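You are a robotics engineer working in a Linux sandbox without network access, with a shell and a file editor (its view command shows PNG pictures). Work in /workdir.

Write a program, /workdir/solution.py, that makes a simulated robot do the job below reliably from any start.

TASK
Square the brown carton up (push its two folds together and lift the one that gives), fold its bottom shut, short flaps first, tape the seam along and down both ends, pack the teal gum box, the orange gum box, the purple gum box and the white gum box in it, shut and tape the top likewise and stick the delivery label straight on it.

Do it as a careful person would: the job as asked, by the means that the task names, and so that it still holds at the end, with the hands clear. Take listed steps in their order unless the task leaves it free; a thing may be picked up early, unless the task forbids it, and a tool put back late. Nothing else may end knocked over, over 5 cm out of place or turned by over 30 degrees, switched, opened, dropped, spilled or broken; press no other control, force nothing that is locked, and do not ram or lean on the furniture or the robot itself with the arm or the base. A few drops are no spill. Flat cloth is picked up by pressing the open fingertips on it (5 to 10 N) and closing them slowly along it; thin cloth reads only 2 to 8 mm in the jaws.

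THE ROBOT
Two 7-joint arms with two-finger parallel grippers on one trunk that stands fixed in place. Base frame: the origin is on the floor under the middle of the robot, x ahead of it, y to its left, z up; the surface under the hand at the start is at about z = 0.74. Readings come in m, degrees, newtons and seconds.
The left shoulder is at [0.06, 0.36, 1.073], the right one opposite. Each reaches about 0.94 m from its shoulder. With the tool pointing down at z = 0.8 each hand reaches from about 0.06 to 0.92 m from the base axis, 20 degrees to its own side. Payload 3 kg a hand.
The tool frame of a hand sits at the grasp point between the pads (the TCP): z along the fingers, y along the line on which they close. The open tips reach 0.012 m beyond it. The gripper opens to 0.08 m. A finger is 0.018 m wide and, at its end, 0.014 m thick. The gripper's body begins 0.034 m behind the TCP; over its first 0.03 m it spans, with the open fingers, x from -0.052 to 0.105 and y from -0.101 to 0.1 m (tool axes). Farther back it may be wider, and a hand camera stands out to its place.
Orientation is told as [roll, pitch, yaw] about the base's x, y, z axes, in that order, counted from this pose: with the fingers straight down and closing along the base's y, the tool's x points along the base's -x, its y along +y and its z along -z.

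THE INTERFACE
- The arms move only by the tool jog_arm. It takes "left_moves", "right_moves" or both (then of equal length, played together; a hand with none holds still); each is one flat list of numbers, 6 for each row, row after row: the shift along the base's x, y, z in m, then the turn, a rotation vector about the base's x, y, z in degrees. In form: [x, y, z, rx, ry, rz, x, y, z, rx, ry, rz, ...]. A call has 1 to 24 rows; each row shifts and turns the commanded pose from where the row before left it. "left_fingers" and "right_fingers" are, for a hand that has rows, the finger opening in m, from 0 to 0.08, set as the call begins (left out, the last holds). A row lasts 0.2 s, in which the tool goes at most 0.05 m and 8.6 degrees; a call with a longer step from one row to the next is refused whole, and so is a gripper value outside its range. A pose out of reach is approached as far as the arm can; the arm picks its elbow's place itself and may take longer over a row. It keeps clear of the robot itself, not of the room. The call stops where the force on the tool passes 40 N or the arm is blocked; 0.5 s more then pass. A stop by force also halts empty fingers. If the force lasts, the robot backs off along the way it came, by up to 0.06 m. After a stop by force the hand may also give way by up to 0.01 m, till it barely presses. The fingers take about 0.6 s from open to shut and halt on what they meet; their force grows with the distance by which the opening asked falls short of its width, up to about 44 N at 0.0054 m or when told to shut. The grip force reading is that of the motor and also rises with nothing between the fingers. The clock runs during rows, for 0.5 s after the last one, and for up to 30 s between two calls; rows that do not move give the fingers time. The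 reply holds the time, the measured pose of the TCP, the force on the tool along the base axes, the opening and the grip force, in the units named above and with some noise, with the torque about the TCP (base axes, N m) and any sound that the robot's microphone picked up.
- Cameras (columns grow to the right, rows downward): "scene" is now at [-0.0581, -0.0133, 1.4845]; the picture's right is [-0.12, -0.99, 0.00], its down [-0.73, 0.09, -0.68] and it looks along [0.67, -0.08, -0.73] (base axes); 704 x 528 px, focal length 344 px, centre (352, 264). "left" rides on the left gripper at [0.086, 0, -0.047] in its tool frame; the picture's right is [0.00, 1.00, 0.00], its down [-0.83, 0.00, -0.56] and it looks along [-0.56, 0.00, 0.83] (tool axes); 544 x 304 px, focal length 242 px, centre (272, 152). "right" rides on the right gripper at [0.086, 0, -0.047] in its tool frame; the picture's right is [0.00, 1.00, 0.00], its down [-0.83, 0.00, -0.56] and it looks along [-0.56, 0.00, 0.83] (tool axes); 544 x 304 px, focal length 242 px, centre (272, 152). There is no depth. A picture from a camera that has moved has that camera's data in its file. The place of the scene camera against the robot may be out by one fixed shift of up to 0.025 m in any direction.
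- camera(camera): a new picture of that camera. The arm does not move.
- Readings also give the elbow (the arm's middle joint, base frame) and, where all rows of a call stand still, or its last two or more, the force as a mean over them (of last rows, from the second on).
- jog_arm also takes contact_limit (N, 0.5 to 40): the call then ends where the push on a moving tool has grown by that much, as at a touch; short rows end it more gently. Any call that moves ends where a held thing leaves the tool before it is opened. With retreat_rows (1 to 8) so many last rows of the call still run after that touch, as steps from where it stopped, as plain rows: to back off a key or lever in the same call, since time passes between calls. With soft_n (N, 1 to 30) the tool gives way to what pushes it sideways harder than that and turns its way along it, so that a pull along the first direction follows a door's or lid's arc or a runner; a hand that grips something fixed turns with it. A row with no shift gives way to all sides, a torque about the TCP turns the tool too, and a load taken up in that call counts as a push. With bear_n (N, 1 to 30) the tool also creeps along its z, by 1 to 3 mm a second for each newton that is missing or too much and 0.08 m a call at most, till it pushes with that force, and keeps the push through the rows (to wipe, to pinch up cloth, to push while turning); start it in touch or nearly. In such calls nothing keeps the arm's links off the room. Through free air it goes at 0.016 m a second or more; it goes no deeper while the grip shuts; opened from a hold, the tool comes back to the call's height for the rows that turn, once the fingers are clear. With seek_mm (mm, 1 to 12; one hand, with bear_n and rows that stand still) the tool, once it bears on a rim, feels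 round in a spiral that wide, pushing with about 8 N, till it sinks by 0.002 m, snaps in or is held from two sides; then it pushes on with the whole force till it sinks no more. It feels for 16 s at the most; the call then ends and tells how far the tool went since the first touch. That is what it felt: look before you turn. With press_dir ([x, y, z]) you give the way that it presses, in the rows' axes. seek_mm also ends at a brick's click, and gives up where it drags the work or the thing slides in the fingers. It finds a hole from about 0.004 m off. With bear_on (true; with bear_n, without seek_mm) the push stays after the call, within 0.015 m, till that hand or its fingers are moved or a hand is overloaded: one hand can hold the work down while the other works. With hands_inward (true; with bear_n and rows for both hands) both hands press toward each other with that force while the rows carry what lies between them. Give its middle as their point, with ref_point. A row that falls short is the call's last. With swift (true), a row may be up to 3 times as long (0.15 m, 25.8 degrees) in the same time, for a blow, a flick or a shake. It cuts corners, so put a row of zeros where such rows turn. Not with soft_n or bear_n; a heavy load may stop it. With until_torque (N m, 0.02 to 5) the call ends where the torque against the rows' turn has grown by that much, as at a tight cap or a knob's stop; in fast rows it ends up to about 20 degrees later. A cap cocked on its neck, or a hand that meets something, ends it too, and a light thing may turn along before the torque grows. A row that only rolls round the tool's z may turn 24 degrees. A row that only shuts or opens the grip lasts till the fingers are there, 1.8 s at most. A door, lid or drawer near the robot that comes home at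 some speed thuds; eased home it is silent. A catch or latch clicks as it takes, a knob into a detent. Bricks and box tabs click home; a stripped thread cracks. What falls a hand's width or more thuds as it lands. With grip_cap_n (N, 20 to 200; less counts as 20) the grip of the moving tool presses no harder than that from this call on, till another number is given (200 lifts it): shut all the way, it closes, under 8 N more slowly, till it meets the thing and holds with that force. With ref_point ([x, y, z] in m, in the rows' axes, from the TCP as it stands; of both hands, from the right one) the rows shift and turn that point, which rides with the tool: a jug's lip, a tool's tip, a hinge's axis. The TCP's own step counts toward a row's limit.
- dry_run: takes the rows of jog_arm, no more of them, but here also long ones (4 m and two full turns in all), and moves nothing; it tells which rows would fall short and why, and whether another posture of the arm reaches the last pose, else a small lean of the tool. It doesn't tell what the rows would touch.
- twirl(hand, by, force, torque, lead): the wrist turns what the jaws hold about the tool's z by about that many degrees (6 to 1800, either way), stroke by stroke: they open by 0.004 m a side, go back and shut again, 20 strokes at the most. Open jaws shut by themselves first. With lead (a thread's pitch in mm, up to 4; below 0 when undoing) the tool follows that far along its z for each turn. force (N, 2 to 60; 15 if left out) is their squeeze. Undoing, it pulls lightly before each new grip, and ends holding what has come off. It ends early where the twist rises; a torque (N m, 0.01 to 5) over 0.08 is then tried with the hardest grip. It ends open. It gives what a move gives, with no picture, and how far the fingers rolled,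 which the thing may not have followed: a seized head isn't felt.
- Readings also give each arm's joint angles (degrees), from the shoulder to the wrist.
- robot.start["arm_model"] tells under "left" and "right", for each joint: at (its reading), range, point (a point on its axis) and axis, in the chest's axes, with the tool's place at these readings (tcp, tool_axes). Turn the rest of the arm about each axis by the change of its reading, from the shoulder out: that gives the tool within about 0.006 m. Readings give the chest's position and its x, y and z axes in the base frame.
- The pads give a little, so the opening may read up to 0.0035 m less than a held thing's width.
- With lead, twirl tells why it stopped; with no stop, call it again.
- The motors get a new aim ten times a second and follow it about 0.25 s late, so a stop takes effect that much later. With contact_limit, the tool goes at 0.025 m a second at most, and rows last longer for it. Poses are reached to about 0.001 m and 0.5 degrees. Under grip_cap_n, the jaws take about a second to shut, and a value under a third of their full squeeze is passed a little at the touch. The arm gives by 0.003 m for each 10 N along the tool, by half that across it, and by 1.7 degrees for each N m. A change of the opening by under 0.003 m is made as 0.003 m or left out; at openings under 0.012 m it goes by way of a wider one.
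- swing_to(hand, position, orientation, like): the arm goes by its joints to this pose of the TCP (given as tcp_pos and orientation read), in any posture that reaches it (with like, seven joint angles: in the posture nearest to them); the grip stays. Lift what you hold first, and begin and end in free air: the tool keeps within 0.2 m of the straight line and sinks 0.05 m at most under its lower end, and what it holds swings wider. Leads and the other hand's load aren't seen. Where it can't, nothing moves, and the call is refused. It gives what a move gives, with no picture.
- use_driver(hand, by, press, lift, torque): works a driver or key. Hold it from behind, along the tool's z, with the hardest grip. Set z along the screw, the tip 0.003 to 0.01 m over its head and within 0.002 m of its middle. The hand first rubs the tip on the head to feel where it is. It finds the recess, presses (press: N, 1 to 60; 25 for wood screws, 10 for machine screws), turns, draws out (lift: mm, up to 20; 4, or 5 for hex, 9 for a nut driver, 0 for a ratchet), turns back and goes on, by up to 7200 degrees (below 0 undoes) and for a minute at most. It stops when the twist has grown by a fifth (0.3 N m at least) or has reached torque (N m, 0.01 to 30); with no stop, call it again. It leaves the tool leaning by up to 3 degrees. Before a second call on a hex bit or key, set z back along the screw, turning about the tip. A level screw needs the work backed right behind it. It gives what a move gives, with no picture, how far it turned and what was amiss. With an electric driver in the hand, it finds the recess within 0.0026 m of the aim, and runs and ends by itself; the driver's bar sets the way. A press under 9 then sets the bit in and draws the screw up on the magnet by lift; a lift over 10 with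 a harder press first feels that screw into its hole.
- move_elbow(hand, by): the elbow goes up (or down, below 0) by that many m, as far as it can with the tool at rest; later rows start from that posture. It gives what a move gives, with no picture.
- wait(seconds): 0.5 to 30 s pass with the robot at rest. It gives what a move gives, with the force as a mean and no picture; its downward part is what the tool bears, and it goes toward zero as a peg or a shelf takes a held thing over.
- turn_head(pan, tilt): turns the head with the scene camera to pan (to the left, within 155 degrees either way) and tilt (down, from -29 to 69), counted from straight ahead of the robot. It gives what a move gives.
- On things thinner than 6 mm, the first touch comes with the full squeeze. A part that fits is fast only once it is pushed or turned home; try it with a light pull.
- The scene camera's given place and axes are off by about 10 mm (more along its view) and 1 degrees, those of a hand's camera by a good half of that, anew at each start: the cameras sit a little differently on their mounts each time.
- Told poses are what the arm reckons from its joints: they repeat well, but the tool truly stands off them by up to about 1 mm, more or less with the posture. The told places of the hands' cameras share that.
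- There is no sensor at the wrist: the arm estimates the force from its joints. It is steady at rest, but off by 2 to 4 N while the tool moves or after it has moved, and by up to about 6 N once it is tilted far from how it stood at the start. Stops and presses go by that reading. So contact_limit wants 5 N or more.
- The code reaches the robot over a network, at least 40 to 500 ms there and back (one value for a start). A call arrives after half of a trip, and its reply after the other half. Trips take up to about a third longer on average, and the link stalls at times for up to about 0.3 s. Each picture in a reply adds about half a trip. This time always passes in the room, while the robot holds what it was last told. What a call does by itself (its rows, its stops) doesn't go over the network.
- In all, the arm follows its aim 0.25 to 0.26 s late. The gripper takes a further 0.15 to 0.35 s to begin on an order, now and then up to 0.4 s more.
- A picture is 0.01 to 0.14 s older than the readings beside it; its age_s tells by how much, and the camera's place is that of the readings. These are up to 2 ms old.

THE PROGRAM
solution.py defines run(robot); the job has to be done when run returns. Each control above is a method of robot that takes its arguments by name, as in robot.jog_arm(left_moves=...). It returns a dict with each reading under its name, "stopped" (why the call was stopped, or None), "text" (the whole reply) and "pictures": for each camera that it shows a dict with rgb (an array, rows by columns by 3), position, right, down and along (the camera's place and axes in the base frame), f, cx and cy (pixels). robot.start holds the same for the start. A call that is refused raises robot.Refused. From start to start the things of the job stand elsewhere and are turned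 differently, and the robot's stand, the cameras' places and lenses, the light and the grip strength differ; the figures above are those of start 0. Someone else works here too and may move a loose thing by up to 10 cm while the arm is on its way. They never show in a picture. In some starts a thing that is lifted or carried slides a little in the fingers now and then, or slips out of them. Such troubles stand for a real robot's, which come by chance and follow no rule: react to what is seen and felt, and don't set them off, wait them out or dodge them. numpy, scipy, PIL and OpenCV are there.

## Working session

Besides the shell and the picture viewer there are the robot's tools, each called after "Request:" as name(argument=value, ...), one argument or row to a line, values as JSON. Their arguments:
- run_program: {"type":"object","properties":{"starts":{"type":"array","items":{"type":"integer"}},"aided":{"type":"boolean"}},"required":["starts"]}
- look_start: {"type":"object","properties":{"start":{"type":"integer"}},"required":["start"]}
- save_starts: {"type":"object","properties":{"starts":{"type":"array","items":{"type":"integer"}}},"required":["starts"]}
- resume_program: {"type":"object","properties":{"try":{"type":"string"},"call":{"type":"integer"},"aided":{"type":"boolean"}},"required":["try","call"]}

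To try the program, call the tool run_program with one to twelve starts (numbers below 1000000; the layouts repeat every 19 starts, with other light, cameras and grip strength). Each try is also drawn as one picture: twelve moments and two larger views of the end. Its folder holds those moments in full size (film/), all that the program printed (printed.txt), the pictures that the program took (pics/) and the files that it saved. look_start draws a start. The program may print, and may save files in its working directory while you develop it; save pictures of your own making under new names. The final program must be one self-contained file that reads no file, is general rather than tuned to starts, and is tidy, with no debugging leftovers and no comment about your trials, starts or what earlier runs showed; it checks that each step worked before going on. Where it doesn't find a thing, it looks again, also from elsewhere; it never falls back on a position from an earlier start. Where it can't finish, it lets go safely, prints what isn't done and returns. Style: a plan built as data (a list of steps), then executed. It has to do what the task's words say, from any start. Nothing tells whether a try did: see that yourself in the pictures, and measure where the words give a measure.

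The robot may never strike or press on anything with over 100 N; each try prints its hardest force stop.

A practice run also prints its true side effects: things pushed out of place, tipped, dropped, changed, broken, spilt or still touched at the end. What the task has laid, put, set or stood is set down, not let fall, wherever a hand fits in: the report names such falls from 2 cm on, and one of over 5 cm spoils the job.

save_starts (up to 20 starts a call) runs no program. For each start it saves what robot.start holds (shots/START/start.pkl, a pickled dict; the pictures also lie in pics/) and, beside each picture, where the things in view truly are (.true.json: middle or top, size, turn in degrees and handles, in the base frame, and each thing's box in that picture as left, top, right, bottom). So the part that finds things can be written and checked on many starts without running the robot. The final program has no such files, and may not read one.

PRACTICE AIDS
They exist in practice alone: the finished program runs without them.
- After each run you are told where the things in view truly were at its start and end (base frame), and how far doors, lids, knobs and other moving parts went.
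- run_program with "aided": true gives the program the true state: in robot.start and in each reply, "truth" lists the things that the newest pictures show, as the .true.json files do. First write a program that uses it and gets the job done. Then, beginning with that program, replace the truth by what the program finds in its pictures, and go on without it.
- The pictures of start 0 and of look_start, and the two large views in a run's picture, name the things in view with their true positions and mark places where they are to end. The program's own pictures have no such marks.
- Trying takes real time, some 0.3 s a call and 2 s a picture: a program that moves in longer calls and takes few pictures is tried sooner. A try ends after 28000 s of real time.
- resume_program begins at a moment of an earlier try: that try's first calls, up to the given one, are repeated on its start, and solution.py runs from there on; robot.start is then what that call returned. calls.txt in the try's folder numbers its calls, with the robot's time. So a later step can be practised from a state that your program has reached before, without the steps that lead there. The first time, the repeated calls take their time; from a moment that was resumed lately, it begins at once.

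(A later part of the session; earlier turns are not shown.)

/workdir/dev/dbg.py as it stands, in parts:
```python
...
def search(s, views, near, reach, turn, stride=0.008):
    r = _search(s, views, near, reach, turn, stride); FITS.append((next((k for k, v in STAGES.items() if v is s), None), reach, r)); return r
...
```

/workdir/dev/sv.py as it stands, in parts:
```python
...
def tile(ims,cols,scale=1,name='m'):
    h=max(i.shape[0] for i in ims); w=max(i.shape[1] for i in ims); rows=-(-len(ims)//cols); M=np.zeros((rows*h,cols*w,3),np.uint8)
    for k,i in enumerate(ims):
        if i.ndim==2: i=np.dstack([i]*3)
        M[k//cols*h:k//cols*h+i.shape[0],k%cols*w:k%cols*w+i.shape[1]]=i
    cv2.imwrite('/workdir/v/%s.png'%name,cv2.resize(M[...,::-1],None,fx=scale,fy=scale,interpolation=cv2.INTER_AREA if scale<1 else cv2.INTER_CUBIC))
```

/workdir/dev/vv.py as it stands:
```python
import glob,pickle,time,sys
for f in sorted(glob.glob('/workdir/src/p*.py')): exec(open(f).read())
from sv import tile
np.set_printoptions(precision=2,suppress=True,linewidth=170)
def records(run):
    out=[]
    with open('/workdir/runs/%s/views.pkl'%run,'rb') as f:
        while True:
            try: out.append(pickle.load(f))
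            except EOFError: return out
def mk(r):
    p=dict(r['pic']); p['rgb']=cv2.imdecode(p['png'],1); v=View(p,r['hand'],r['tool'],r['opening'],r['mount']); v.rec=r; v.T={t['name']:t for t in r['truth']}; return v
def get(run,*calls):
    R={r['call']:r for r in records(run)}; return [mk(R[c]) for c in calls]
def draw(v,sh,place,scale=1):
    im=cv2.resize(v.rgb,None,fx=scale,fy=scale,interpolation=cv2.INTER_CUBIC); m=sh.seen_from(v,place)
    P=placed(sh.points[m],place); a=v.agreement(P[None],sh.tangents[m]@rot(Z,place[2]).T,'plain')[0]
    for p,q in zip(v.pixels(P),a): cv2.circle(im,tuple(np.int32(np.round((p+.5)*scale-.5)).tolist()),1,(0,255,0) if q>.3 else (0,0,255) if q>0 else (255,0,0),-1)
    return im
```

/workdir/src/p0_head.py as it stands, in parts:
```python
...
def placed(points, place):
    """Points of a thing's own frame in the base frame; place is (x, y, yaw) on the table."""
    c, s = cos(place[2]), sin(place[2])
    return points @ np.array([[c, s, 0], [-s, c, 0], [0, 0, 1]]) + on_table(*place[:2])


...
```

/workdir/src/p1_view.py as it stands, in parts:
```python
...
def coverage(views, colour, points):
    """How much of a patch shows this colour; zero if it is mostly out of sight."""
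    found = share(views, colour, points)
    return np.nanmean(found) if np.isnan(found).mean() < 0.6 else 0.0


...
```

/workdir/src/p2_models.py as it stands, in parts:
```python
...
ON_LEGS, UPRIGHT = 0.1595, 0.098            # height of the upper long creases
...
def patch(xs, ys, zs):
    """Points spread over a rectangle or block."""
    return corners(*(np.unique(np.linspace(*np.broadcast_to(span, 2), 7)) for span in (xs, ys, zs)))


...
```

```bash
cd /workdir/runs; tail -32 045_start9/log.txt | cut -c1-220; echo; tail -25 045_start4/log.txt | cut -c1-260; echo; grep -n -A25 "== 8" 045_start0/log.txt | cut -c1-200
```

```text
142|293 == 6 turn it lengthwise
142|293    sight short flaps in 0.59 [468.9, 1.1, -90.2] | C[0.405, 0.003, 0.851] y-90.0 t90 bw=91 lbf=90 lw=89 rbf=90 rw=89
153|316    sight short flaps in 0.61 [528.2, -0.1, 5.2] | C[0.526, 0.065, 0.851] y-175.0 t90 bw=93 lbf=90 lw=87 rbf=90 rw=87
153|316 == 7 fold the long bottom flaps
153|316    sight bottom shut 0.37  short flaps in 0.61 [528.2, -0.2, 5.2] | C[0.526, 0.065, 0.851] y-175.0 t90 bw=93 lbf=90 lw=87 rbf=90 rw=87
162|340    sight bottom shut 0.61 [528.0, -1.0, 4.9] short flaps in 0.28  | C[0.526, 0.064, 0.851] y-175.0 t90 bbf=48 bw=93 fbf=50 lbf=90 lw=87 rbf=90 rw=87
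162|340 == 8 tape the bottom
162|340    sight bottom taped 0.52  bottom shut 0.61 [528.0, -1.1, 4.9] | C[0.526, 0.064, 0.851] y-175.0 t90 bbf=48 bw=93 fbf=50 lbf=90 lw=87 rbf=90 rw=87
214|448    sight bottom taped 0.51 [530.0, -1.3, 6.1] bottom shut 0.37  | C[0.526, 0.064, 0.851] y-174.0 t90 bbf=90 bw=93 fbf=90 lbf=90 lw=87 rbf=90 rw=87
228|481   stop: stopped in row 19 (right hand): the held thing left the tool; the commanded pose is now th
228|481 TROUBLE stopped in row 19 (right hand): the held thing left the tool; the commanded pose is now the measured one
235|491    sight bottom taped 0.53 [529.3, -2.2, 6.0] bottom shut 0.40  | C[0.526, 0.063, 0.851] y-174.0 t90 bbf=90 bw=93 fbf=90 lbf=90 lw=87 rbf=90 rw=87
243|506    seek tape gun [859, -97, 111] err [233.  310.8  26.6] tilt 0 SCAN True
243|506 TROUBLE no hand can get at the thing
245|506    sight bottom taped 0.53 [528.9, -2.6, 5.9] bottom shut 0.40  | C[0.526, 0.063, 0.851] y-174.0 t90 bbf=90 bw=93 fbf=90 lbf=90 lw=87 rbf=90 rw=87
253|521    seek tape gun [858, -99, 112] err [231.5 308.7  28.1] tilt 0 SCAN True
253|521 TROUBLE no hand can get at the thing
255|521    sight bottom taped 0.53 [529.2, -2.3, 6.0] bottom shut 0.41  | C[0.526, 0.063, 0.851] y-174.0 t90 bbf=90 bw=93 fbf=90 lbf=90 lw=87 rbf=90 rw=87
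263|536    seek tape gun [858, -100, 112] err [231.6 308.1  28.5] tilt 0 SCAN True
263|536 TROUBLE no hand can get at the thing
265|536    sight bottom taped 0.53 [529.6, -2.3, 5.9] bottom shut 0.41  | C[0.526, 0.063, 0.851] y-174.0 t90 bbf=90 bw=93 fbf=90 lbf=90 lw=87 rbf=90 rw=87
273|551    seek tape gun [856, -97, 112] err [229.8 310.3  27.7] tilt 0 SCAN True
273|551 TROUBLE no hand can get at the thing
275|551    sight bottom taped 0.54 [528.9, -2.4, 6.0] bottom shut 0.41  | C[0.526, 0.063, 0.851] y-174.0 t90 bbf=90 bw=93 fbf=90 lbf=90 lw=87 rbf=90 rw=87
278|556 END cpu 28
278|556     teal gum box {'centre': [0.46, 0.589, 0.758], 'yaw': 180.0, 'tilt': 0, 'foot_top_z': [0.74, 0.776]}
278|556     orange gum box {'centre': [0.46, 0.49, 0.758], 'yaw': 0.0, 'tilt': 0, 'foot_top_z': [0.74, 0.776]}
278|556     purple gum box {'centre': [0.459, 0.39, 0.758], 'yaw': 0.0, 'tilt': 0, 'foot_top_z': [0.74, 0.776]}
278|556     white gum box {'centre': [0.46, 0.289, 0.758], 'yaw': 0.0, 'tilt': 0, 'foot_top_z': [0.74, 0.776]}
278|556     delivery label {'centre': [0.89, 0.16, 0.815], 'yaw': -63.0, 'tilt': 0, 'foot_top_z': [0.815, 0.816]}
278|556     red tape gun {'centre': [0.673, -0.394, 0.769], 'yaw': -6.0, 'tilt': 0, 'foot_top_z': [0.74, 0.798], 'handles': [[0.578, -0.401, 0.769]]}
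278|556     label feeder {'centre': [0.928, 0.18, 0.777], 'yaw': -63.0, 'tilt': 0, 'foot_top_z': [0.74, 0.815]}

80|155 TROUBLE stopped in row 7 (left hand): the held thing left the tool; the commanded pose is now the measured one
92|177    seek purple gum box [457, 289, 89] err [-0.1 -0.  -0.6] tilt 0 SCAN 
92|177 TROUBLE the purple gum box was not where it should be
92|177 == 2 draw the flat carton near
94|177    sight flat 0.47 [621.5, -92.4, -105.8] | C[0.622, -0.096, 0.742] y-106.0 t0 bw=178
108|203    sight flat 0.48 [477.5, -3.5, -90.7] | C[0.477, -0.004, 0.742] y-91.0 t0 bw=178
108|203 == 3 square the carton up
108|203    sight square 0.12  flat 0.48 [477.6, -3.5, -90.7] | C[0.477, -0.004, 0.742] y-91.0 t0 bw=178
117|222   stop: stopped in row 5 (left hand): the force on the tool passed its limit at 40 N (the readings
117|222 TROUBLE stopped in row 5 (left hand): the force on the tool passed its limit at 40 N (the readings are from after the stop); the commanded pose is now the measured one
123|234    moved purple gum box [-2. 18.  0.] -> [0.455, 0.307, 0.758] -174.0 0
144|392    sight square 0.16  flat 0.09 [458.9, 3.6, -92.7] square* 0.23  flat* 0.23 [760.7, -277.6, 92.2] square 0.19  flat 0.06 [449.2, -5.3, -91.8] | C[0.48, 0.049, 0.742] y-91.0 t0 bw=143 lw=37 rw=37
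167|558    sight square 0.16  flat 0.09 [458.8, 3.3, -92.6] square* 0.23  flat* 0.23 [759.9, -154.0, -91.0] square 0.19  flat 0.07 [450.3, -3.0, -91.8] | C[0.48, 0.049, 0.742] y-91.0 t0 bw=143 lw=37 rw=37
190|718    sight square 0.16  flat 0.09 [458.6, 3.0, -92.6] square* 0.23  flat* 0.23 [760.3, -275.1, 92.2] square 0.19  flat 0.17 [518.3, 55.2, -89.7] | C[0.48, 0.049, 0.742] y-91.0 t0 bw=143 lw=37 rw=37
213|882    sight square 0.16  flat 0.08 [459.1, 3.7, -92.7] square* 0.21  flat* 0.23 [761.3, -274.4, 92.3] square 0.19  flat 0.06 [449.9, -5.5, -91.9] | C[0.48, 0.049, 0.742] y-91.0 t0 bw=143 lw=37 rw=37
236|1026    sight square 0.15  flat 0.09 [459.4, 3.6, -92.7] square* 0.22  flat* 0.23 [760.8, -277.0, 92.1] square 0.20  flat 0.05 [450.0, -1.0, -92.3] | C[0.48, 0.049, 0.742] y-91.0 t0 bw=143 lw=37 rw=37
259|1166    sight square 0.15  flat 0.09 [459.0, 3.4, -92.6] square* 0.22  flat* 0.23 [753.8, 120.2, -91.3] square 0.19  flat 0.06 [449.9, -0.9, -91.8] | C[0.48, 0.049, 0.742] y-91.0 t0 bw=143 lw=37 rw=37
259|1166 END cpu 830
259|1166     teal gum box {'centre': [0.46, 0.489, 0.758], 'yaw': -180.0, 'tilt': 0, 'foot_top_z': [0.74, 0.776]}
259|1166     orange gum box {'centre': [0.461, 0.591, 0.758], 'yaw': 180.0, 'tilt': 0, 'foot_top_z': [0.74, 0.776]}
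259|1166     purple gum box {'centre': [0.455, 0.307, 0.758], 'yaw': -174.0, 'tilt': 0, 'foot_top_z': [0.74, 0.776]}
259|1166     white gum box {'centre': [0.461, 0.391, 0.758], 'yaw': 180.0, 'tilt': 0, 'foot_top_z': [0.74, 0.776]}
259|1166     delivery label {'centre': [0.799, 0.151, 0.815], 'yaw': -91.0, 'tilt': 0, 'foot_top_z': [0.815, 0.816]}
259|1166     red tape gun {'centre': [0.695, -0.445, 0.769], 'yaw': 9.0, 'tilt': 0, 'foot_top_z': [0.74, 0.798], 'handles': [[0.606, -0.477, 0.769]]}
259|1166     label feeder {'centre': [0.842, 0.15, 0.777], 'yaw': -91.0, 'tilt': 0, 'foot_top_z': [0.74, 0.815]}

35:157|350 == 8 tape the bottom
36-157|350    sight bottom taped 0.56  bottom shut 0.62 [524.6, 0.6, 4.7] | C[0.524, 0.064, 0.851] y-175.0 t90 bbf=49 bw=93 fbf=48 lbf=89 lw=87 rbf=90 rw=87
37-164|366   stop: stopped in row 5 (right hand): the held thing left the tool; the commanded pose is now the
38-164|366 TROUBLE stopped in row 5 (right hand): the held thing left the tool; the commanded pose is now the measured one
39-169|373    sight bottom taped 0.55  bottom shut 0.61 [524.6, 0.9, 4.5] | C[0.524, 0.064, 0.851] y-175.0 t90 bbf=49 bw=93 fbf=48 lbf=89 lw=87 rbf=90 rw=87
40-173|380    seek tape gun [596, -554, -14] err [-19.3  -6.2  -1.2] tilt 0 SCAN 
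41-188|407    seek tape gun [599, -613, -26] err [-16.2 -64.6 -12.8] tilt 0 SCAN 
42-206|439    seek tape gun [555, -627, -26] err [-59.6 -78.9 -13.2] tilt 0 SCAN True
43-231|481    moved red tape gun [ -65. -197.    0.] -> [0.598, -0.737, 0.769] -34.0 0
44-235|488    seek tape gun [545, -607, -149] err [ -5.8 120.3 -25.1] tilt 0 SCAN 
45-254|517 TROUBLE the hand felt nothing where the carton should be
46-259|525    sight bottom taped 0.55  bottom shut 0.61 [524.7, 1.1, 4.6] | C[0.524, 0.064, 0.851] y-175.0 t90 bbf=49 bw=93 fbf=48 lbf=89 lw=87 rbf=90 rw=87
47-277|550    seek tape gun [543, -612, -147] err [ -9.3 117.8 -26. ] tilt 0 SCAN 
48-313|605    moved red tape gun [-50.  -3.   0.] -> [0.55, -0.74, 0.769] -4.0 0
49-317|612    seek tape gun [513, -599, -145] err [  9.3 156.   39. ] tilt 0 SCAN 
50-333|637 TROUBLE the hand felt nothing where the carton should be
51-338|646    sight bottom taped 0.55  bottom shut 0.61 [524.7, 0.9, 4.5] | C[0.524, 0.064, 0.851] y-175.0 t90 bbf=49 bw=93 fbf=48 lbf=89 lw=87 rbf=90 rw=87
52-356|671    seek tape gun [512, -597, -148] err [  8.7 158.1  36.5] tilt 0 SCAN 
53-370|694 TROUBLE the hand felt nothing where the carton should be
54-375|702    sight bottom taped 0.56  bottom shut 0.61 [524.9, 0.8, 4.4] | C[0.524, 0.064, 0.851] y-175.0 t90 bbf=49 bw=93 fbf=48 lbf=89 lw=87 rbf=90 rw=87
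55-393|726    seek tape gun [514, -599, -147] err [ 10.4 156.4  36.8] tilt 0 SCAN 
56-408|750 TROUBLE the hand felt nothing where the carton should be
57-413|758    sight bottom taped 0.56  bottom shut 0.62 [524.5, 0.7, 4.4] | C[0.524, 0.064, 0.851] y-175.0 t90 bbf=49 bw=93 fbf=48 lbf=89 lw=87 rbf=90 rw=87
58-431|782    seek tape gun [514, -598, -146] err [  9.8 157.2  37.8] tilt 0 SCAN 
59-446|806 TROUBLE the hand felt nothing where the carton should be
60-451|814    sight bottom taped 0.56  bottom shut 0.62 [524.6, 0.8, 4.5] | C[0.524, 0.064, 0.851] y-175.0 t90 bbf=49 bw=93 fbf=48 lbf=89 lw=87 rbf=90 rw=87
```

View /workdir/runs/045_start9/film.png

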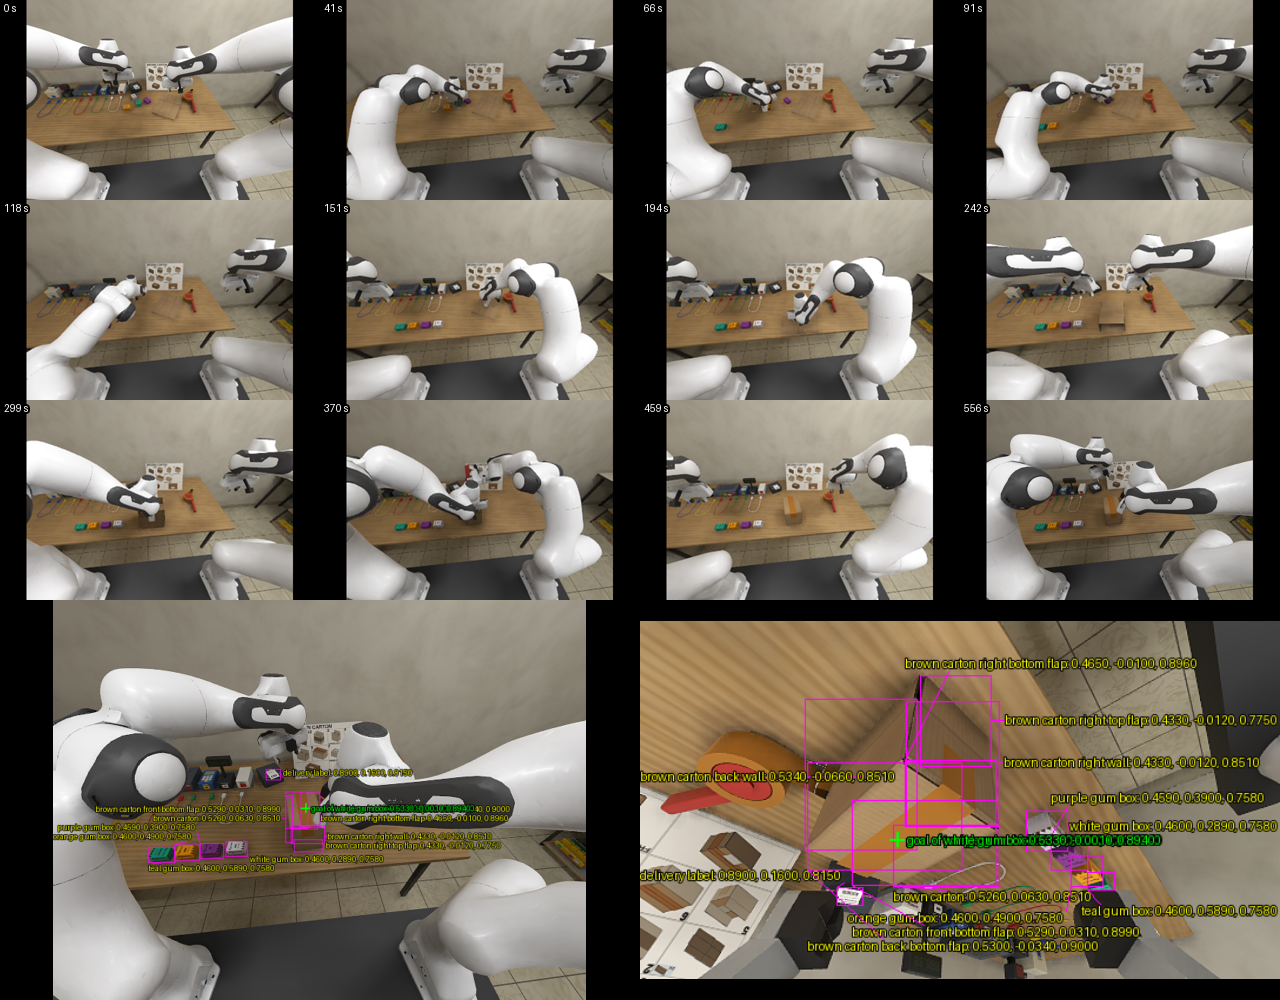

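```bash
cd /workdir/dev; cat sv.py | head -40; cat > /tmp/a.py <<'E'
exec(open('vv.py').read())
R=records('045_start9'); print([(r['call'],r['hand'][0]) for r in R if r['call']>200][:24])
V=get('045_start9',213,214,216,217,234,235,238,239)
tile([v.rgb for v in V],2) if 0 else None
import inspect; print(inspect.getsource(tile))
for v in V: print(v.rec['call'], v.T.get('red tape gun'))
E
python3 /tmp/a.py; sed -n '205,232p' ../runs/045_start9/trace.txt | cut -c1-200; grep -n "^2[0-3][0-9] " ../runs/045_start9/trace.txt | cut -c1-200 | tail -24
```

```text
import pickle,glob,numpy as np,cv2
def load(s):
    f=sorted(glob.glob('/workdir/runs/*_start%d/survey.pkl'%s))[-1]; D,M=pickle.load(open(f,'rb')); T={}
    for n,(P,pose,tr) in D.items():
        for t in tr or []: T.setdefault(t['name'],t)
    return D,T
def tile(ims,cols,scale=1,name='m'):
    h=max(i.shape[0] for i in ims); w=max(i.shape[1] for i in ims); rows=-(-len(ims)//cols); M=np.zeros((rows*h,cols*w,3),np.uint8)
    for k,i in enumerate(ims):
        if i.ndim==2: i=np.dstack([i]*3)
        M[k//cols*h:k//cols*h+i.shape[0],k%cols*w:k%cols*w+i.shape[1]]=i
    cv2.imwrite('/workdir/v/%s.png'%name,cv2.resize(M[...,::-1],None,fx=scale,fy=scale,interpolation=cv2.INTER_AREA if scale<1 else cv2.INTER_CUBIC))
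260 533 jog | l [486, 134, 1033] F[2, 0, 0] T[0.2, 0.1, -0.1] w79.8 g0 j6=51 | r [486, -314, 1033] F[0, -1, -2] T[0.2, 0.1, -0.1] w80.0 g0 j6=54
263 536 jog | l [426, 142, 1118] F[0, 0, -1] T[0.0, -0.0, -0.0] w79.8 g0 j6=67 | r [426, -141, 1118] F[0, -1, -2] T[0.2, -0.1, -0.1] w80.0 g0 j6=66
266 541 jog | l [673, 48, 1064] F[0, 1, 0] T[0.0, -0.0, 0.0] w79.8 g0 j6=66 | r [365, -93, 1053] F[-1, 0, -2] T[0.1, -0.2, -0.1] w80.0 g0 j6=42
269 546 jog | l [426, 142, 1118] F[1, 0, -1] T[0.1, 0.0, -0.0] w79.8 g0 j6=66 | r [426, -142, 1118] F[0, 0, -1] T[0.0, 0.1, 0.0] w80.0 g0 j6=67
270 548 jog | l [485, 134, 1033] F[1, 2, 0] T[-0.1, 0.1, 0.0] w79.8 g0 j6=51 | r [486, -314, 1034] F[-1, -1, -1] T[0.2, -0.0, -0.0] w80.0 g0 j6=53
273 551 jog | l [427, 142, 1118] F[-1, 0, 0] T[0.1, 0.0, -0.1] w79.8 g0 j6=66 | r [426, -142, 1118] F[0, -1, -1] T[0.1, -0.1, -0.0] w80.0 g0 j6=67
276 556 jog | l [672, 48, 1062] F[0, 1, 0] T[-0.0, 0.0, -0.0] w79.8 g0 j6=66 | r [366, -93, 1053] F[0, 0, -1] T[0.1, -0.1, -0.0] w80.0 g0 j6=42
173:206 436 jog | l [426, 142, 1118] F[1, 2, 0] T[-0.0, -0.0, 0.0] w58.9 g0 j6=68 | r [627, -406, 799] F[-1, 0, -5] T[0.0, 0.3, 0.1] w22.0 g36 j6=27
174:207 438 jog | l [427, 142, 1118] F[1, 2, 0] T[0.0, 0.0, 0.0] w58.9 g0 j6=68 | r [627, -406, 770] F[-1, 1, -3] T[-0.2, 0.4, 0.2] w22.0 g37 j6=24
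175:208 441 jog | l [427, 142, 1118] F[1, 1, 0] T[0.0, 0.0, 0.0] w58.9 g0 j6=68 | r [626, -406, 770] F[0, 0, -2] T[-0.0, 0.2, 0.1] w60.0 g0 j6=24
176:209 443 jog | l [427, 142, 1118] F[1, 1, -1] T[-0.0, 0.0, 0.1] w58.9 g0 j6=68 | r [627, -406, 929] F[-1, 0, -2] T[0.1, -0.0, 0.1] w60.0 g0 j6=42
177:211 444 jog | l [427, 142, 1118] F[1, 2, -1] T[-0.0, 0.1, -0.0] w58.9 g0 j6=68 | r [626, -406, 1040] F[-1, -1, -2] T[0.3, 0.1, 0.0] w60.0 g0 j6=57
178:212 448 jog | l [427, 142, 1118] F[-1, 1, -1] T[-0.1, -0.1, 0.2] w58.9 g0 j6=68 | r [426, -141, 1118] F[0, 1, -2] T[0.1, 0.2, 0.1] w80.0 g0 j6=66
179:215 453 jog | l [672, 48, 1064] F[1, 0, -2] T[0.0, 0.1, -0.0] w58.9 g0 j6=67 | r [365, -92, 1055] F[0, 0, -1] T[0.2, -0.1, -0.1] w80.0 g0 j6=43
180:218 458 jog | l [419, 519, 1100] F[1, 2, 0] T[-0.1, 0.2, -0.0] w58.9 g0 j6=65 | r [626, -408, 1041] F[0, 1, -1] T[0.1, -0.0, -0.0] w60.0 g0 j6=58
181:219 459 jog | l [419, 520, 1100] F[0, 1, 1] T[-0.0, -0.1, 0.1] w58.9 g0 j6=65 | r [627, -406, 929] F[-1, -1, -2] T[0.2, -0.2, 0.0] w60.0 g0 j6=43
182:221 461 jog | l [419, 520, 1100] F[1, 1, 0] T[0.0, 0.1, -0.0] w58.9 g0 j6=65 | r [628, -409, 829] F[0, -1, 0] T[0.1, -0.0, -0.0] w60.0 g0 j6=31
183:222 464 jog | l [420, 520, 1100] F[1, 1, 0] T[0.0, 0.1, -0.0] w58.9 g0 j6=65 | r [627, -408, 768] F[-1, 0, -2] T[0.2, -0.1, 0.0] w60.0 g0 j6=24
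184:223 466 jog | l [420, 520, 1100] F[1, 1, 0] T[0.0, 0.1, -0.0] w58.9 g0 j6=65 | r [627, -408, 769] F[0, 1, -1] T[-0.0, 0.3, 0.0] w22.0 g37 j6=24
185:224 469 jog | l [420, 520, 1100] F[1, 1, 0] T[-0.0, 0.2, -0.0] w58.9 g0 j6=65 | r [507, -408, 839] F[0, -1, -5] T[0.2, 0.3, 0.2] w22.0 g37 j6=23
186:225 472 jog | l [450, -10, 1031] F[1, 2, 0] T[-0.0, 0.1, 0.0] w58.9 g0 j6=46 | r [507, -409, 839] F[0, -1, -5] T[0.1, 0.3, -0.1] w22.0 g37 j6=22
187:226 473 jog | l [449, -10, 972] F[2, 1, -1] T[0.1, 0.1, 0.0] w58.9 g0 j6=39 | r [507, -408, 839] F[0, 0, -5] T[0.0, 0.3, 0.1] w22.0 g38 j6=22
188:227 476 jog | l [449, -11, 915] F[-3, 2, 17] T[-0.2, 0.3, -0.0] w58.6 g0 j6=33 | r [507, -408, 839] F[0, -1, -6] T[0.2, 0.3, 0.0] w22.0 g37 j6=22
189:228 481 jog | l [449, -12, 915] F[0, 1, 2] T[-0.1, 0.1, -0.1] w58.6 g0 j6=34 | r [700, -224, 1066] F[1, -1, -2] T[0.8, 0.3, 0.2] w0.0 g22 j6=97
190:229 482 jog | l [445, -11, 944] F[2, 0, -1] T[0.1, 0.3, -0.1] w58.9 g0 j6=36 | r [700, -224, 1066] F[2, 0, -2] T[0.8, 0.2, 0.3] w0.0 g22 j6=97
191:230 484 jog | l [445, -12, 1048] F[2, 1, -2] T[-0.0, 0.2, -0.2] w58.9 g0 j6=49 | r [700, -224, 1066] F[2, -1, -3] T[0.9, 0.2, 0.2] w0.0 g22 j6=97
192:231 488 jog | l [427, 142, 1125] F[-1, 0, -2] T[0.0, -0.0, -0.0] w79.8 g0 j6=69 | r [426, -142, 1118] F[-2, -1, -2] T[0.4, -0.1, 0.0] w80.0 g0 j6=69
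193:232 490 swi | l [427, 142, 1118] F[1, 1, -1] T[-0.0, -0.0, -0.0] w79.8 g0 j6=67 | r [426, -141, 1118] F[0, -1, -2] T[0.3, 0.1, 0.2] w80.0 g0 j6=69
194:233 491 swi | l [427, 142, 1118] F[1, 1, -1] T[-0.0, -0.1, -0.0] w79.8 g0 j6=67 | r [427, -142, 1118] F[-1, 0, -2] T[0.2, -0.0, 0.0] w80.0 g0 j6=67
195:236 496 jog | l [672, 48, 1062] F[0, 1, 0] T[-0.1, 0.1, -0.1] w79.8 g0 j6=66 | r [364, -94, 1053] F[1, 0, -1] T[0.2, 0.2, -0.0] w80.0 g0 j6=42
196:239 501 jog | l [426, 142, 1118] F[1, 0, 1] T[0.1, 0.1, 0.0] w79.8 g0 j6=67 | r [426, -142, 1118] F[1, 1, -2] T[-0.0, 0.3, -0.0] w80.0 g0 j6=67Traceback (most recent call last):
  File "/tmp/a.py", line 1, in <module>
    exec(open('vv.py').read())
    ~~~~^^^^^^^^^^^^^^^^^^^^^^
  File "<string>", line 3, in <module>
ModuleNotFoundError: No module named 'sv'
```

```bash
cd /workdir/dev; cat > a.py <<'E'
exec(open('vv.py').read())
V=get('045_start9',213,214,216,217,234,235,241,242)
tile([v.rgb for v in V],2)
for v in V: print(v.rec['call'], v.T.get('red tape gun'))
c=V[2].rec['carton']; height=ON_LEGS
strip, down_the_end = (-0.01, 0.01), (height - 0.03, height - 0.012)
far,near=V[2],V[3]
parts = [(V[:2] + [far], patch((x, x + 0.04), strip, height)) for x in (-0.085, -0.02, 0.045)]
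parts += [([view], patch(x, strip, down_the_end)) for view, x in ((far, 0.1), (near, -0.1))]
print([coverage(views, 'tape', placed(points, c)) for views, points in parts])
E
python3 a.py
```

```text
213 None
214 None
216 None
217 None
234 None
235 None
241 None
242 None
[np.float32(1.0), np.float32(1.0), np.float32(1.0), np.float32(0.0), np.float32(1.0)]
```

View /workdir/v/m.png

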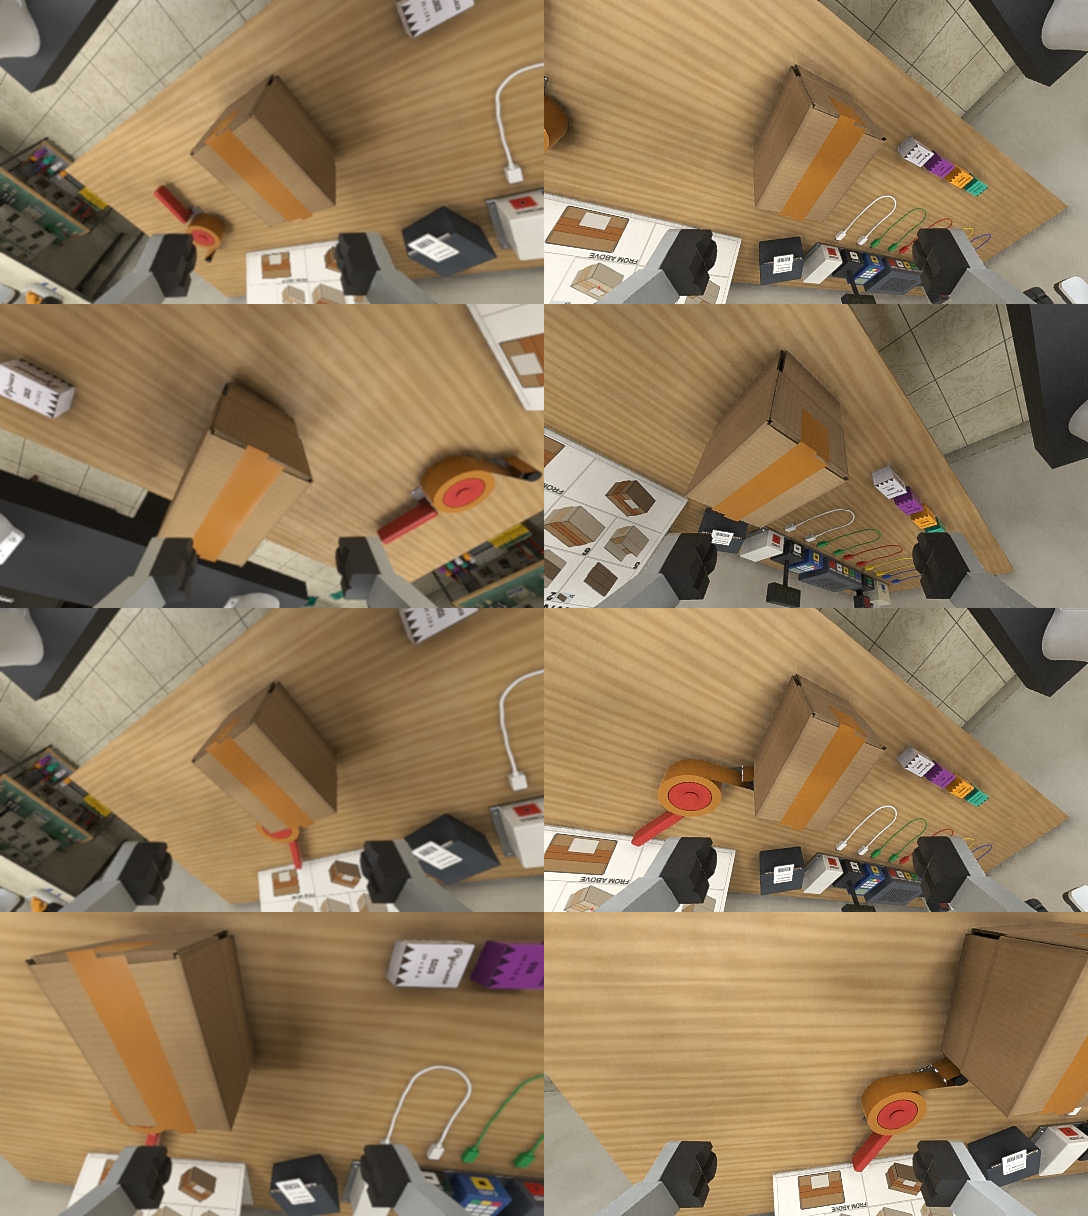

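```bash
cd /workdir/runs; for r in 045_start9 045_start2 045_start15 043_start3; do echo "## $r"; c=$(grep "== 8" $r/log.txt | cut -d'|' -f1); awk -v c=$c '$1>c+8 && $1<c+27' $r/trace.txt | sed -E 's/\| l \[[^|]*//' | cut -c1-110; done
```

```text
## 045_start9
171 360 jog | r [506, -406, 839] F[-1, 1, -5] T[-0.1, 0.2, 0.1] w22.0 g38 j6=22
172 363 jog | r [506, -406, 840] F[0, 1, -5] T[-0.0, 0.3, 0.1] w22.0 g37 j6=22
173 368 jog | r [692, -227, 1066] F[1, -1, -7] T[0.9, 0.1, -0.0] w22.0 g37 j6=101
174 370 jog | r [708, 15, 1037] F[1, 0, -7] T[0.9, 0.2, 0.1] w22.0 g37 j6=80
175 372 jog | r [692, 14, 1037] F[2, 0, -7] T[0.8, 0.3, 0.3] w22.0 g37 j6=80
176 373 jog | r [689, 13, 1037] F[1, 0, -6] T[0.8, 0.2, 0.0] w22.0 g36 j6=80
177 374 jog | r [685, 13, 1037] F[4, 0, -7] T[0.9, -0.1, 0.2] w22.0 g37 j6=80
178 376 jog | r [683, 12, 1037] F[6, 0, -7] T[1.0, -0.5, 0.3] w22.0 g36 j6=79
179 380 jog | r [666, 11, 1103] F[1, 0, -6] T[1.0, 0.2, 0.0] w22.0 g37 j6=79
180 381 jog | r [666, 12, 1103] F[1, 0, -6] T[1.0, 0.2, 0.0] w22.0 g37 j6=79
181 382 jog | r [666, 11, 1100] F[2, 0, -7] T[0.8, 0.2, 0.1] w22.0 g37 j6=79
182 384 jog | r [666, 11, 1097] F[1, -1, -6] T[0.7, 0.3, 0.0] w22.0 g37 j6=79
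183 385 jog | r [666, 11, 1096] F[3, -1, -1] T[0.8, 0.3, 0.0] w22.0 g37 j6=79
184 386 jog | r [666, 11, 1096] F[3, -1, 4] T[0.7, 0.4, 0.0] w22.0 g37 j6=79
185 388 jog | r [634, 8, 1095] F[3, -1, 5] T[0.9, 0.5, 0.1] w22.0 g37 j6=79
186 390 jog | r [633, 8, 1095] F[3, 1, 4] T[0.8, 0.6, 0.2] w22.0 g37 j6=79
187 394 jog | r [510, -2, 1102] F[3, 0, 6] T[0.8, 0.0, 0.1] w22.0 g38 j6=79
188 397 jog | r [510, -2, 1102] F[3, 0, 4] T[0.9, 0.4, 0.3] w22.0 g37 j6=79
## 045_start2
159 317 jog | r [417, -585, 839] F[0, 0, -4] T[0.0, 0.1, 0.1] w21.8 g37 j6=20
160 321 jog | r [417, -585, 839] F[0, 0, -4] T[0.0, 0.1, 0.1] w21.8 g37 j6=20
161 325 jog | r [676, -229, 1066] F[2, 4, -2] T[-0.4, -0.2, 0.2] w21.8 g37 j6=104
162 328 jog | r [690, 15, 1037] F[2, 2, -2] T[-0.3, -0.3, 0.6] w21.8 g37 j6=82
163 329 jog | r [676, 14, 1037] F[3, 4, -2] T[-0.3, -0.1, 0.5] w21.8 g37 j6=82
164 331 jog | r [671, 13, 1037] F[4, 3, -3] T[-0.2, -0.2, 0.6] w21.8 g37 j6=82
165 332 jog | r [668, 13, 1037] F[6, 4, -3] T[-0.2, -0.6, 0.6] w21.8 g37 j6=82
166 333 jog | r [666, 13, 1038] F[7, 4, -2] T[-0.3, -0.8, 0.5] w21.8 g37 j6=82
167 334 jog | r [665, 12, 1037] F[8, 4, -2] T[-0.3, -1.0, 0.5] w21.8 g37 j6=82
168 338 jog | r [648, 11, 1103] F[4, 4, -2] T[-0.4, -0.3, 0.7] w21.8 g37 j6=81
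169 340 jog | r [648, 11, 1103] F[4, 4, -2] T[-0.4, -0.3, 0.7] w21.8 g37 j6=81
170 341 jog | r [648, 11, 1100] F[4, 4, -1] T[-0.5, -0.3, 0.7] w21.8 g37 j6=81
171 342 jog | r [649, 11, 1097] F[4, 4, 0] T[-0.6, -0.2, 0.7] w21.8 g37 j6=81
172 343 jog | r [648, 11, 1096] F[4, 4, 6] T[-0.6, -0.1, 0.7] w21.8 g37 j6=81
173 344 jog | r [648, 11, 1096] F[4, 4, 8] T[-0.6, -0.0, 0.7] w21.8 g37 j6=81
174 347 jog | r [615, 9, 1096] F[5, 3, 6] T[-0.4, -0.0, 0.5] w21.8 g37 j6=81
175 349 jog | r [616, 9, 1096] F[3, 4, 7] T[-0.6, 0.1, 0.4] w21.8 g37 j6=81
176 352 jog | r [493, -2, 1102] F[6, 3, 10] T[-0.4, -0.4, 0.6] w21.8 g37 j6=79
## 045_start15
173 353 jog | r [405, -513, 839] F[-1, -1, -4] T[-0.1, 0.3, 0.1] w22.0 g39 j6=17
174 356 jog | r [405, -513, 839] F[-1, 0, -4] T[-0.1, 0.3, 0.1] w22.0 g39 j6=17
175 361 jog | r [684, -228, 1065] F[-1, 0, -5] T[-0.2, 0.3, -0.1] w22.0 g39 j6=106
176 363 jog | r [700, 16, 1038] F[0, -1, -5] T[-0.2, 0.2, 0.1] w22.0 g39 j6=84
177 365 jog | r [685, 14, 1038] F[-1, 0, -4] T[0.2, 0.2, -0.0] w22.0 g39 j6=84
178 366 jog | r [680, 13, 1038] F[-1, -1, -5] T[-0.0, 0.1, 0.1] w22.0 g39 j6=84
179 368 jog | r [677, 13, 1038] F[2, 0, -6] T[0.0, -0.2, 0.1] w22.0 g38 j6=84
180 369 jog | r [674, 12, 1038] F[3, 0, -5] T[0.0, -0.5, -0.1] w22.0 g39 j6=84
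181 370 jog | r [674, 12, 1038] F[4, -1, -4] T[-0.1, -0.6, -0.0] w22.0 g39 j6=84
182 374 jog | r [656, 11, 1104] F[0, 0, -5] T[-0.0, 0.1, 0.1] w22.0 g39 j6=83
183 376 jog | r [656, 11, 1104] F[-1, 0, -5] T[-0.0, 0.1, 0.1] w22.0 g40 j6=83
184 377 jog | r [656, 11, 1101] F[-1, 0, -5] T[-0.0, 0.1, 0.2] w22.0 g39 j6=83
185 378 jog | r [656, 11, 1098] F[0, 0, -5] T[-0.0, 0.1, 0.2] w22.0 g39 j6=83
186 380 jog | r [656, 11, 1096] F[0, 0, -2] T[0.1, 0.3, 0.1] w22.0 g39 j6=83
187 381 jog | r [656, 11, 1095] F[1, 0, 2] T[0.1, 0.4, 0.1] w22.0 g39 j6=83
188 382 jog | r [656, 11, 1095] F[1, 0, 6] T[-0.0, 0.5, 0.1] w22.0 g39 j6=83
189 384 jog | r [623, 10, 1095] F[1, 0, 7] T[0.0, 0.6, -0.1] w22.0 g39 j6=82
190 386 jog | r [624, 10, 1095] F[2, 0, 7] T[-0.2, 0.6, 0.0] w22.0 g39 j6=82
## 043_start3
162 340 jog | r [577, -436, 1040] F[0, -1, -4] T[0.0, 0.1, 0.1] w21.8 g39 j6=56
164 342 jog | r [577, -435, 1040] F[1, 0, -6] T[-0.1, 0.2, 0.2] w21.8 g39 j6=55
165 344 jog | r [577, -435, 1040] F[1, -1, -6] T[-0.0, 0.2, 0.1] w21.8 g39 j6=55
166 347 jog | r [577, -435, 1040] F[1, -1, -5] T[0.0, 0.2, 0.1] w21.8 g39 j6=55
167 351 jog | r [631, -251, 1205] F[0, -1, -6] T[0.4, -0.1, 0.5] w21.8 g39 j6=106
168 353 jog | r [705, 17, 1186] F[1, -1, -7] T[0.4, -0.2, 0.5] w21.8 g39 j6=81
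169 356 jog | r [697, 16, 1037] F[1, -1, -6] T[0.3, -0.3, 0.5] w21.8 g39 j6=83
170 358 jog | r [690, 15, 1038] F[1, -1, -6] T[0.2, -0.2, 0.6] w21.8 g38 j6=83
171 359 jog | r [686, 15, 1037] F[1, -1, -6] T[0.3, -0.2, 0.5] w21.8 g39 j6=83
172 361 jog | r [682, 14, 1038] F[2, 0, -6] T[0.4, -0.4, 0.5] w21.8 g39 j6=83
173 362 jog | r [678, 14, 1038] F[5, -1, -6] T[0.5, -0.9, 0.4] w21.8 g39 j6=83
174 363 jog | r [678, 14, 1037] F[6, -1, -5] T[0.4, -1.0, 0.4] w21.8 g39 j6=83
175 368 jog | r [661, 12, 1103] F[1, -2, -6] T[0.2, -0.1, 0.6] w21.8 g38 j6=81
176 369 jog | r [661, 12, 1103] F[1, -2, -6] T[0.2, -0.1, 0.6] w21.8 g39 j6=81
177 370 jog | r [661, 12, 1100] F[1, -2, -6] T[0.2, -0.2, 0.6] w21.8 g39 j6=81
178 372 jog | r [660, 12, 1097] F[0, -1, -5] T[0.1, -0.1, 0.5] w21.8 g40 j6=81
179 373 jog | r [660, 12, 1094] F[1, -1, -6] T[0.1, -0.1, 0.5] w21.8 g39 j6=82
```

```bash
cd /workdir/runs; for d in 04[1-5]_*; do for c in $(grep "stop:.*left the tool" $d/log.txt | cut -d'|' -f1); do echo "## $d $(grep "^$c|.*stop:" $d/log.txt | cut -c1-50)"; h=$(grep "^$c|.*stop:" $d/log.txt | grep -o "(.* hand)" | cut -c2); awk -v c=$c '$1>c-2 && $1<=c' $d/trace.txt | grep -oE "^[0-9]+ [0-9]+|$h \[[^]]*\]" | tr '\n' ' '; echo; done; done; grep -h "seek tape gun" 045_start[567]/log.txt | cut -c1-100
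```

```text
## 044_start4 105|206   stop: stopped in row 4 (right hand): the
104 205 r [654, -469, 769] 105 206 r [654, -469, 867] 
## 044_start9 62|121   stop: stopped in row 4 (left hand): the h
61 119 l [793, 189, 775] 62 121 l [792, 189, 892] 
## 044_start9 77|150   stop: stopped in row 14 (left hand): the 
76 147 l [785, 191, 905] 77 150 l [544, 264, 907] 
## 045_start0 164|366   stop: stopped in row 5 (right hand): the
163 364 r [615, -547, 770] 164 366 r [562, -546, 828] 
## 045_start4 80|155   stop: stopped in row 7 (left hand): the h
79 153 l [712, 270, 875] 80 155 l [459, 290, 876] 
## 045_start5 55|115   stop: stopped in row 3 (left hand): the h
54 114 l [694, 180, 776] 55 115 l [694, 181, 875] 
## 045_start5 438|939   stop: stopped in row 7 (right hand): the
437 936 r [613, -472, 769] 438 939 r [502, -473, 838] 
## 045_start6 162|332   stop: stopped in row 8 (right hand): the
161 329 r [490, -520, 840] 162 332 r [551, -312, 961] 
## 045_start7 49|97   stop: stopped in row 11 (left hand): the h
48 94 l [570, -8, 876] 49 97 l [506, 226, 876] 
## 045_start7 246|483   stop: stopped in row 4 (right hand): the
245 482 r [619, -559, 769] 246 483 r [575, -560, 826] 
## 045_start7 518|986   stop: stopped in row 4 (right hand): the
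517 985 r [609, -570, 769] 518 986 r [565, -569, 828] 
## 045_start9 228|481   stop: stopped in row 19 (right hand): th
227 476 r [507, -408, 839] 228 481 r [700, -224, 1066] 
14|16    seek tape gun [611, -466, -2] err [ 1.3 -0.6 -0.1] tilt 0  
447|952    seek tape gun [528, -500, 14] err [ 1.4 -0.2 -0.4] tilt 0 SCAN 
462|979    seek tape gun [529, -576, 13] err [  1.9 -76.3  -1. ] tilt 0 SCAN 
13|13    seek tape gun [610, -520, -8] err [-1.   1.5 -0.3] tilt 0  
172|346    seek tape gun [519, -320, -34] err [-0.6  0.7 -0.3] tilt 0 SCAN 
13|12    seek tape gun [616, -560, -7] err [ 0.2  1.5 -0.6] tilt 0  
260|505    seek tape gun [606, -571, -8] err [-11.9  -8.8  -0.9] tilt 0 SCAN 
527|998    seek tape gun [608, -565, -11] err [ 0.4  7.2 -3.2] tilt 0 SCAN 
```

```bash
cd /workdir/runs; for r in 045_start9 045_start2 045_start15 045_start5 045_start6 045_start7; do echo "## $r"; python3 - <<E
import re,numpy as np
L=[l for l in open('$r/trace.txt')]
rows=[]
for l in L:
    m=re.search(r'^(\d+).*\| r \[(.*?)\] F\[(.*?)\] T\[(.*?)\] w([\d.]+) g(\d+) j6=(-?\d+)',l)
    if m: rows.append((int(m[1]),eval(m[2]),eval(m[3]),eval(m[4]),float(m[5])))
s=''
for i,r in enumerate(rows):
    if 20<r[4]<24 and r[1][0]<330 and abs(r[1][1])<60: s+=' %d:%d,%d/%.1f'%(r[0],r[1][0],r[1][2],r[3][1])
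print(s)
E
done
```

```text
## 045_start9
 194:302,1047/0.3 195:302,1047/0.4 196:304,1039/0.4 197:307,1039/0.7 198:310,1038/1.1 199:311,999/1.1 202:324,1021/0.4
## 045_start2
 183:284,1047/-0.0 184:285,1048/-0.0 185:286,1040/-0.2 186:290,1040/0.2 187:293,1040/0.5 188:292,1000/0.6 189:312,1013/0.7 191:306,1022/-0.0 371:282,986/0.0 372:282,986/0.0 373:284,978/-0.1 374:288,978/0.0 375:290,978/0.8 376:290,938/0.4 377:309,951/0.6 379:303,960/-0.0
## 045_start15
 199:292,1046/0.3 200:292,1046/0.4 201:294,1037/0.4 202:297,1037/0.7 203:299,1038/0.8 204:301,1038/1.0 205:303,997/0.5 206:321,1010/0.6 208:316,1020/0.3 387:298,985/0.3 388:297,984/0.3 389:299,977/0.3 390:302,976/0.8 391:304,976/0.9 392:304,936/1.0 393:323,948/1.3 395:318,958/0.2
## 045_start5
 212:300,1046/0.2 213:299,1046/0.2 214:302,1038/0.4 215:306,1038/0.8 216:308,1038/0.9 217:308,1039/0.9 218:309,1038/0.9 219:310,1038/1.0 220:310,999/0.8 221:329,1011/0.8 223:324,1020/0.2 271:300,1047/0.3 272:300,1047/0.3 273:302,1039/0.4 274:306,1039/0.4 275:309,1039/0.7 276:312,1039/0.9 277:314,1039/0.9 278:316,1039/0.9 279:318,1040/1.0 280:318,999/0.9 514:299,985/0.4 515:299,984/0.4 516:301,976/0.3 517:304,976/0.5 518:307,976/0.9 519:308,936/1.0 520:327,949/1.0 522:321,958/0.3
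## 045_start6
 226:297,1046/0.0 227:297,1047/0.0 228:298,1038/0.0 229:303,1038/0.4 230:306,1039/0.6 231:306,1039/0.6 232:307,999/0.2 233:326,1012/0.3 235:320,1020/0.0 416:296,985/0.0 417:296,985/0.0 418:298,977/0.0 419:302,976/0.4 420:303,977/0.6 421:303,937/0.6 422:323,950/0.6 424:318,959/0.0
## 045_start7
 215:299,1046/0.2 216:300,1047/0.2 217:302,1038/0.3 218:306,1039/0.4 219:308,1039/0.8 220:310,1038/0.9 221:311,999/0.5 224:324,1020/0.3 307:306,1048/0.4 308:306,1048/0.4 309:308,1040/0.3 310:312,1040/0.3 311:315,1040/0.7 312:317,1040/0.7 313:319,1040/0.8 314:321,1040/0.8 315:322,1040/0.8 316:324,1040/0.8 317:326,1040/0.9 318:326,1040/0.8 319:327,1040/0.9 320:328,1001/0.8 563:296,986/0.3 564:296,986/0.3 565:298,977/0.3 566:302,978/0.5 567:305,977/0.9 568:305,938/0.9 569:324,950/0.8 571:318,959/0.3
```

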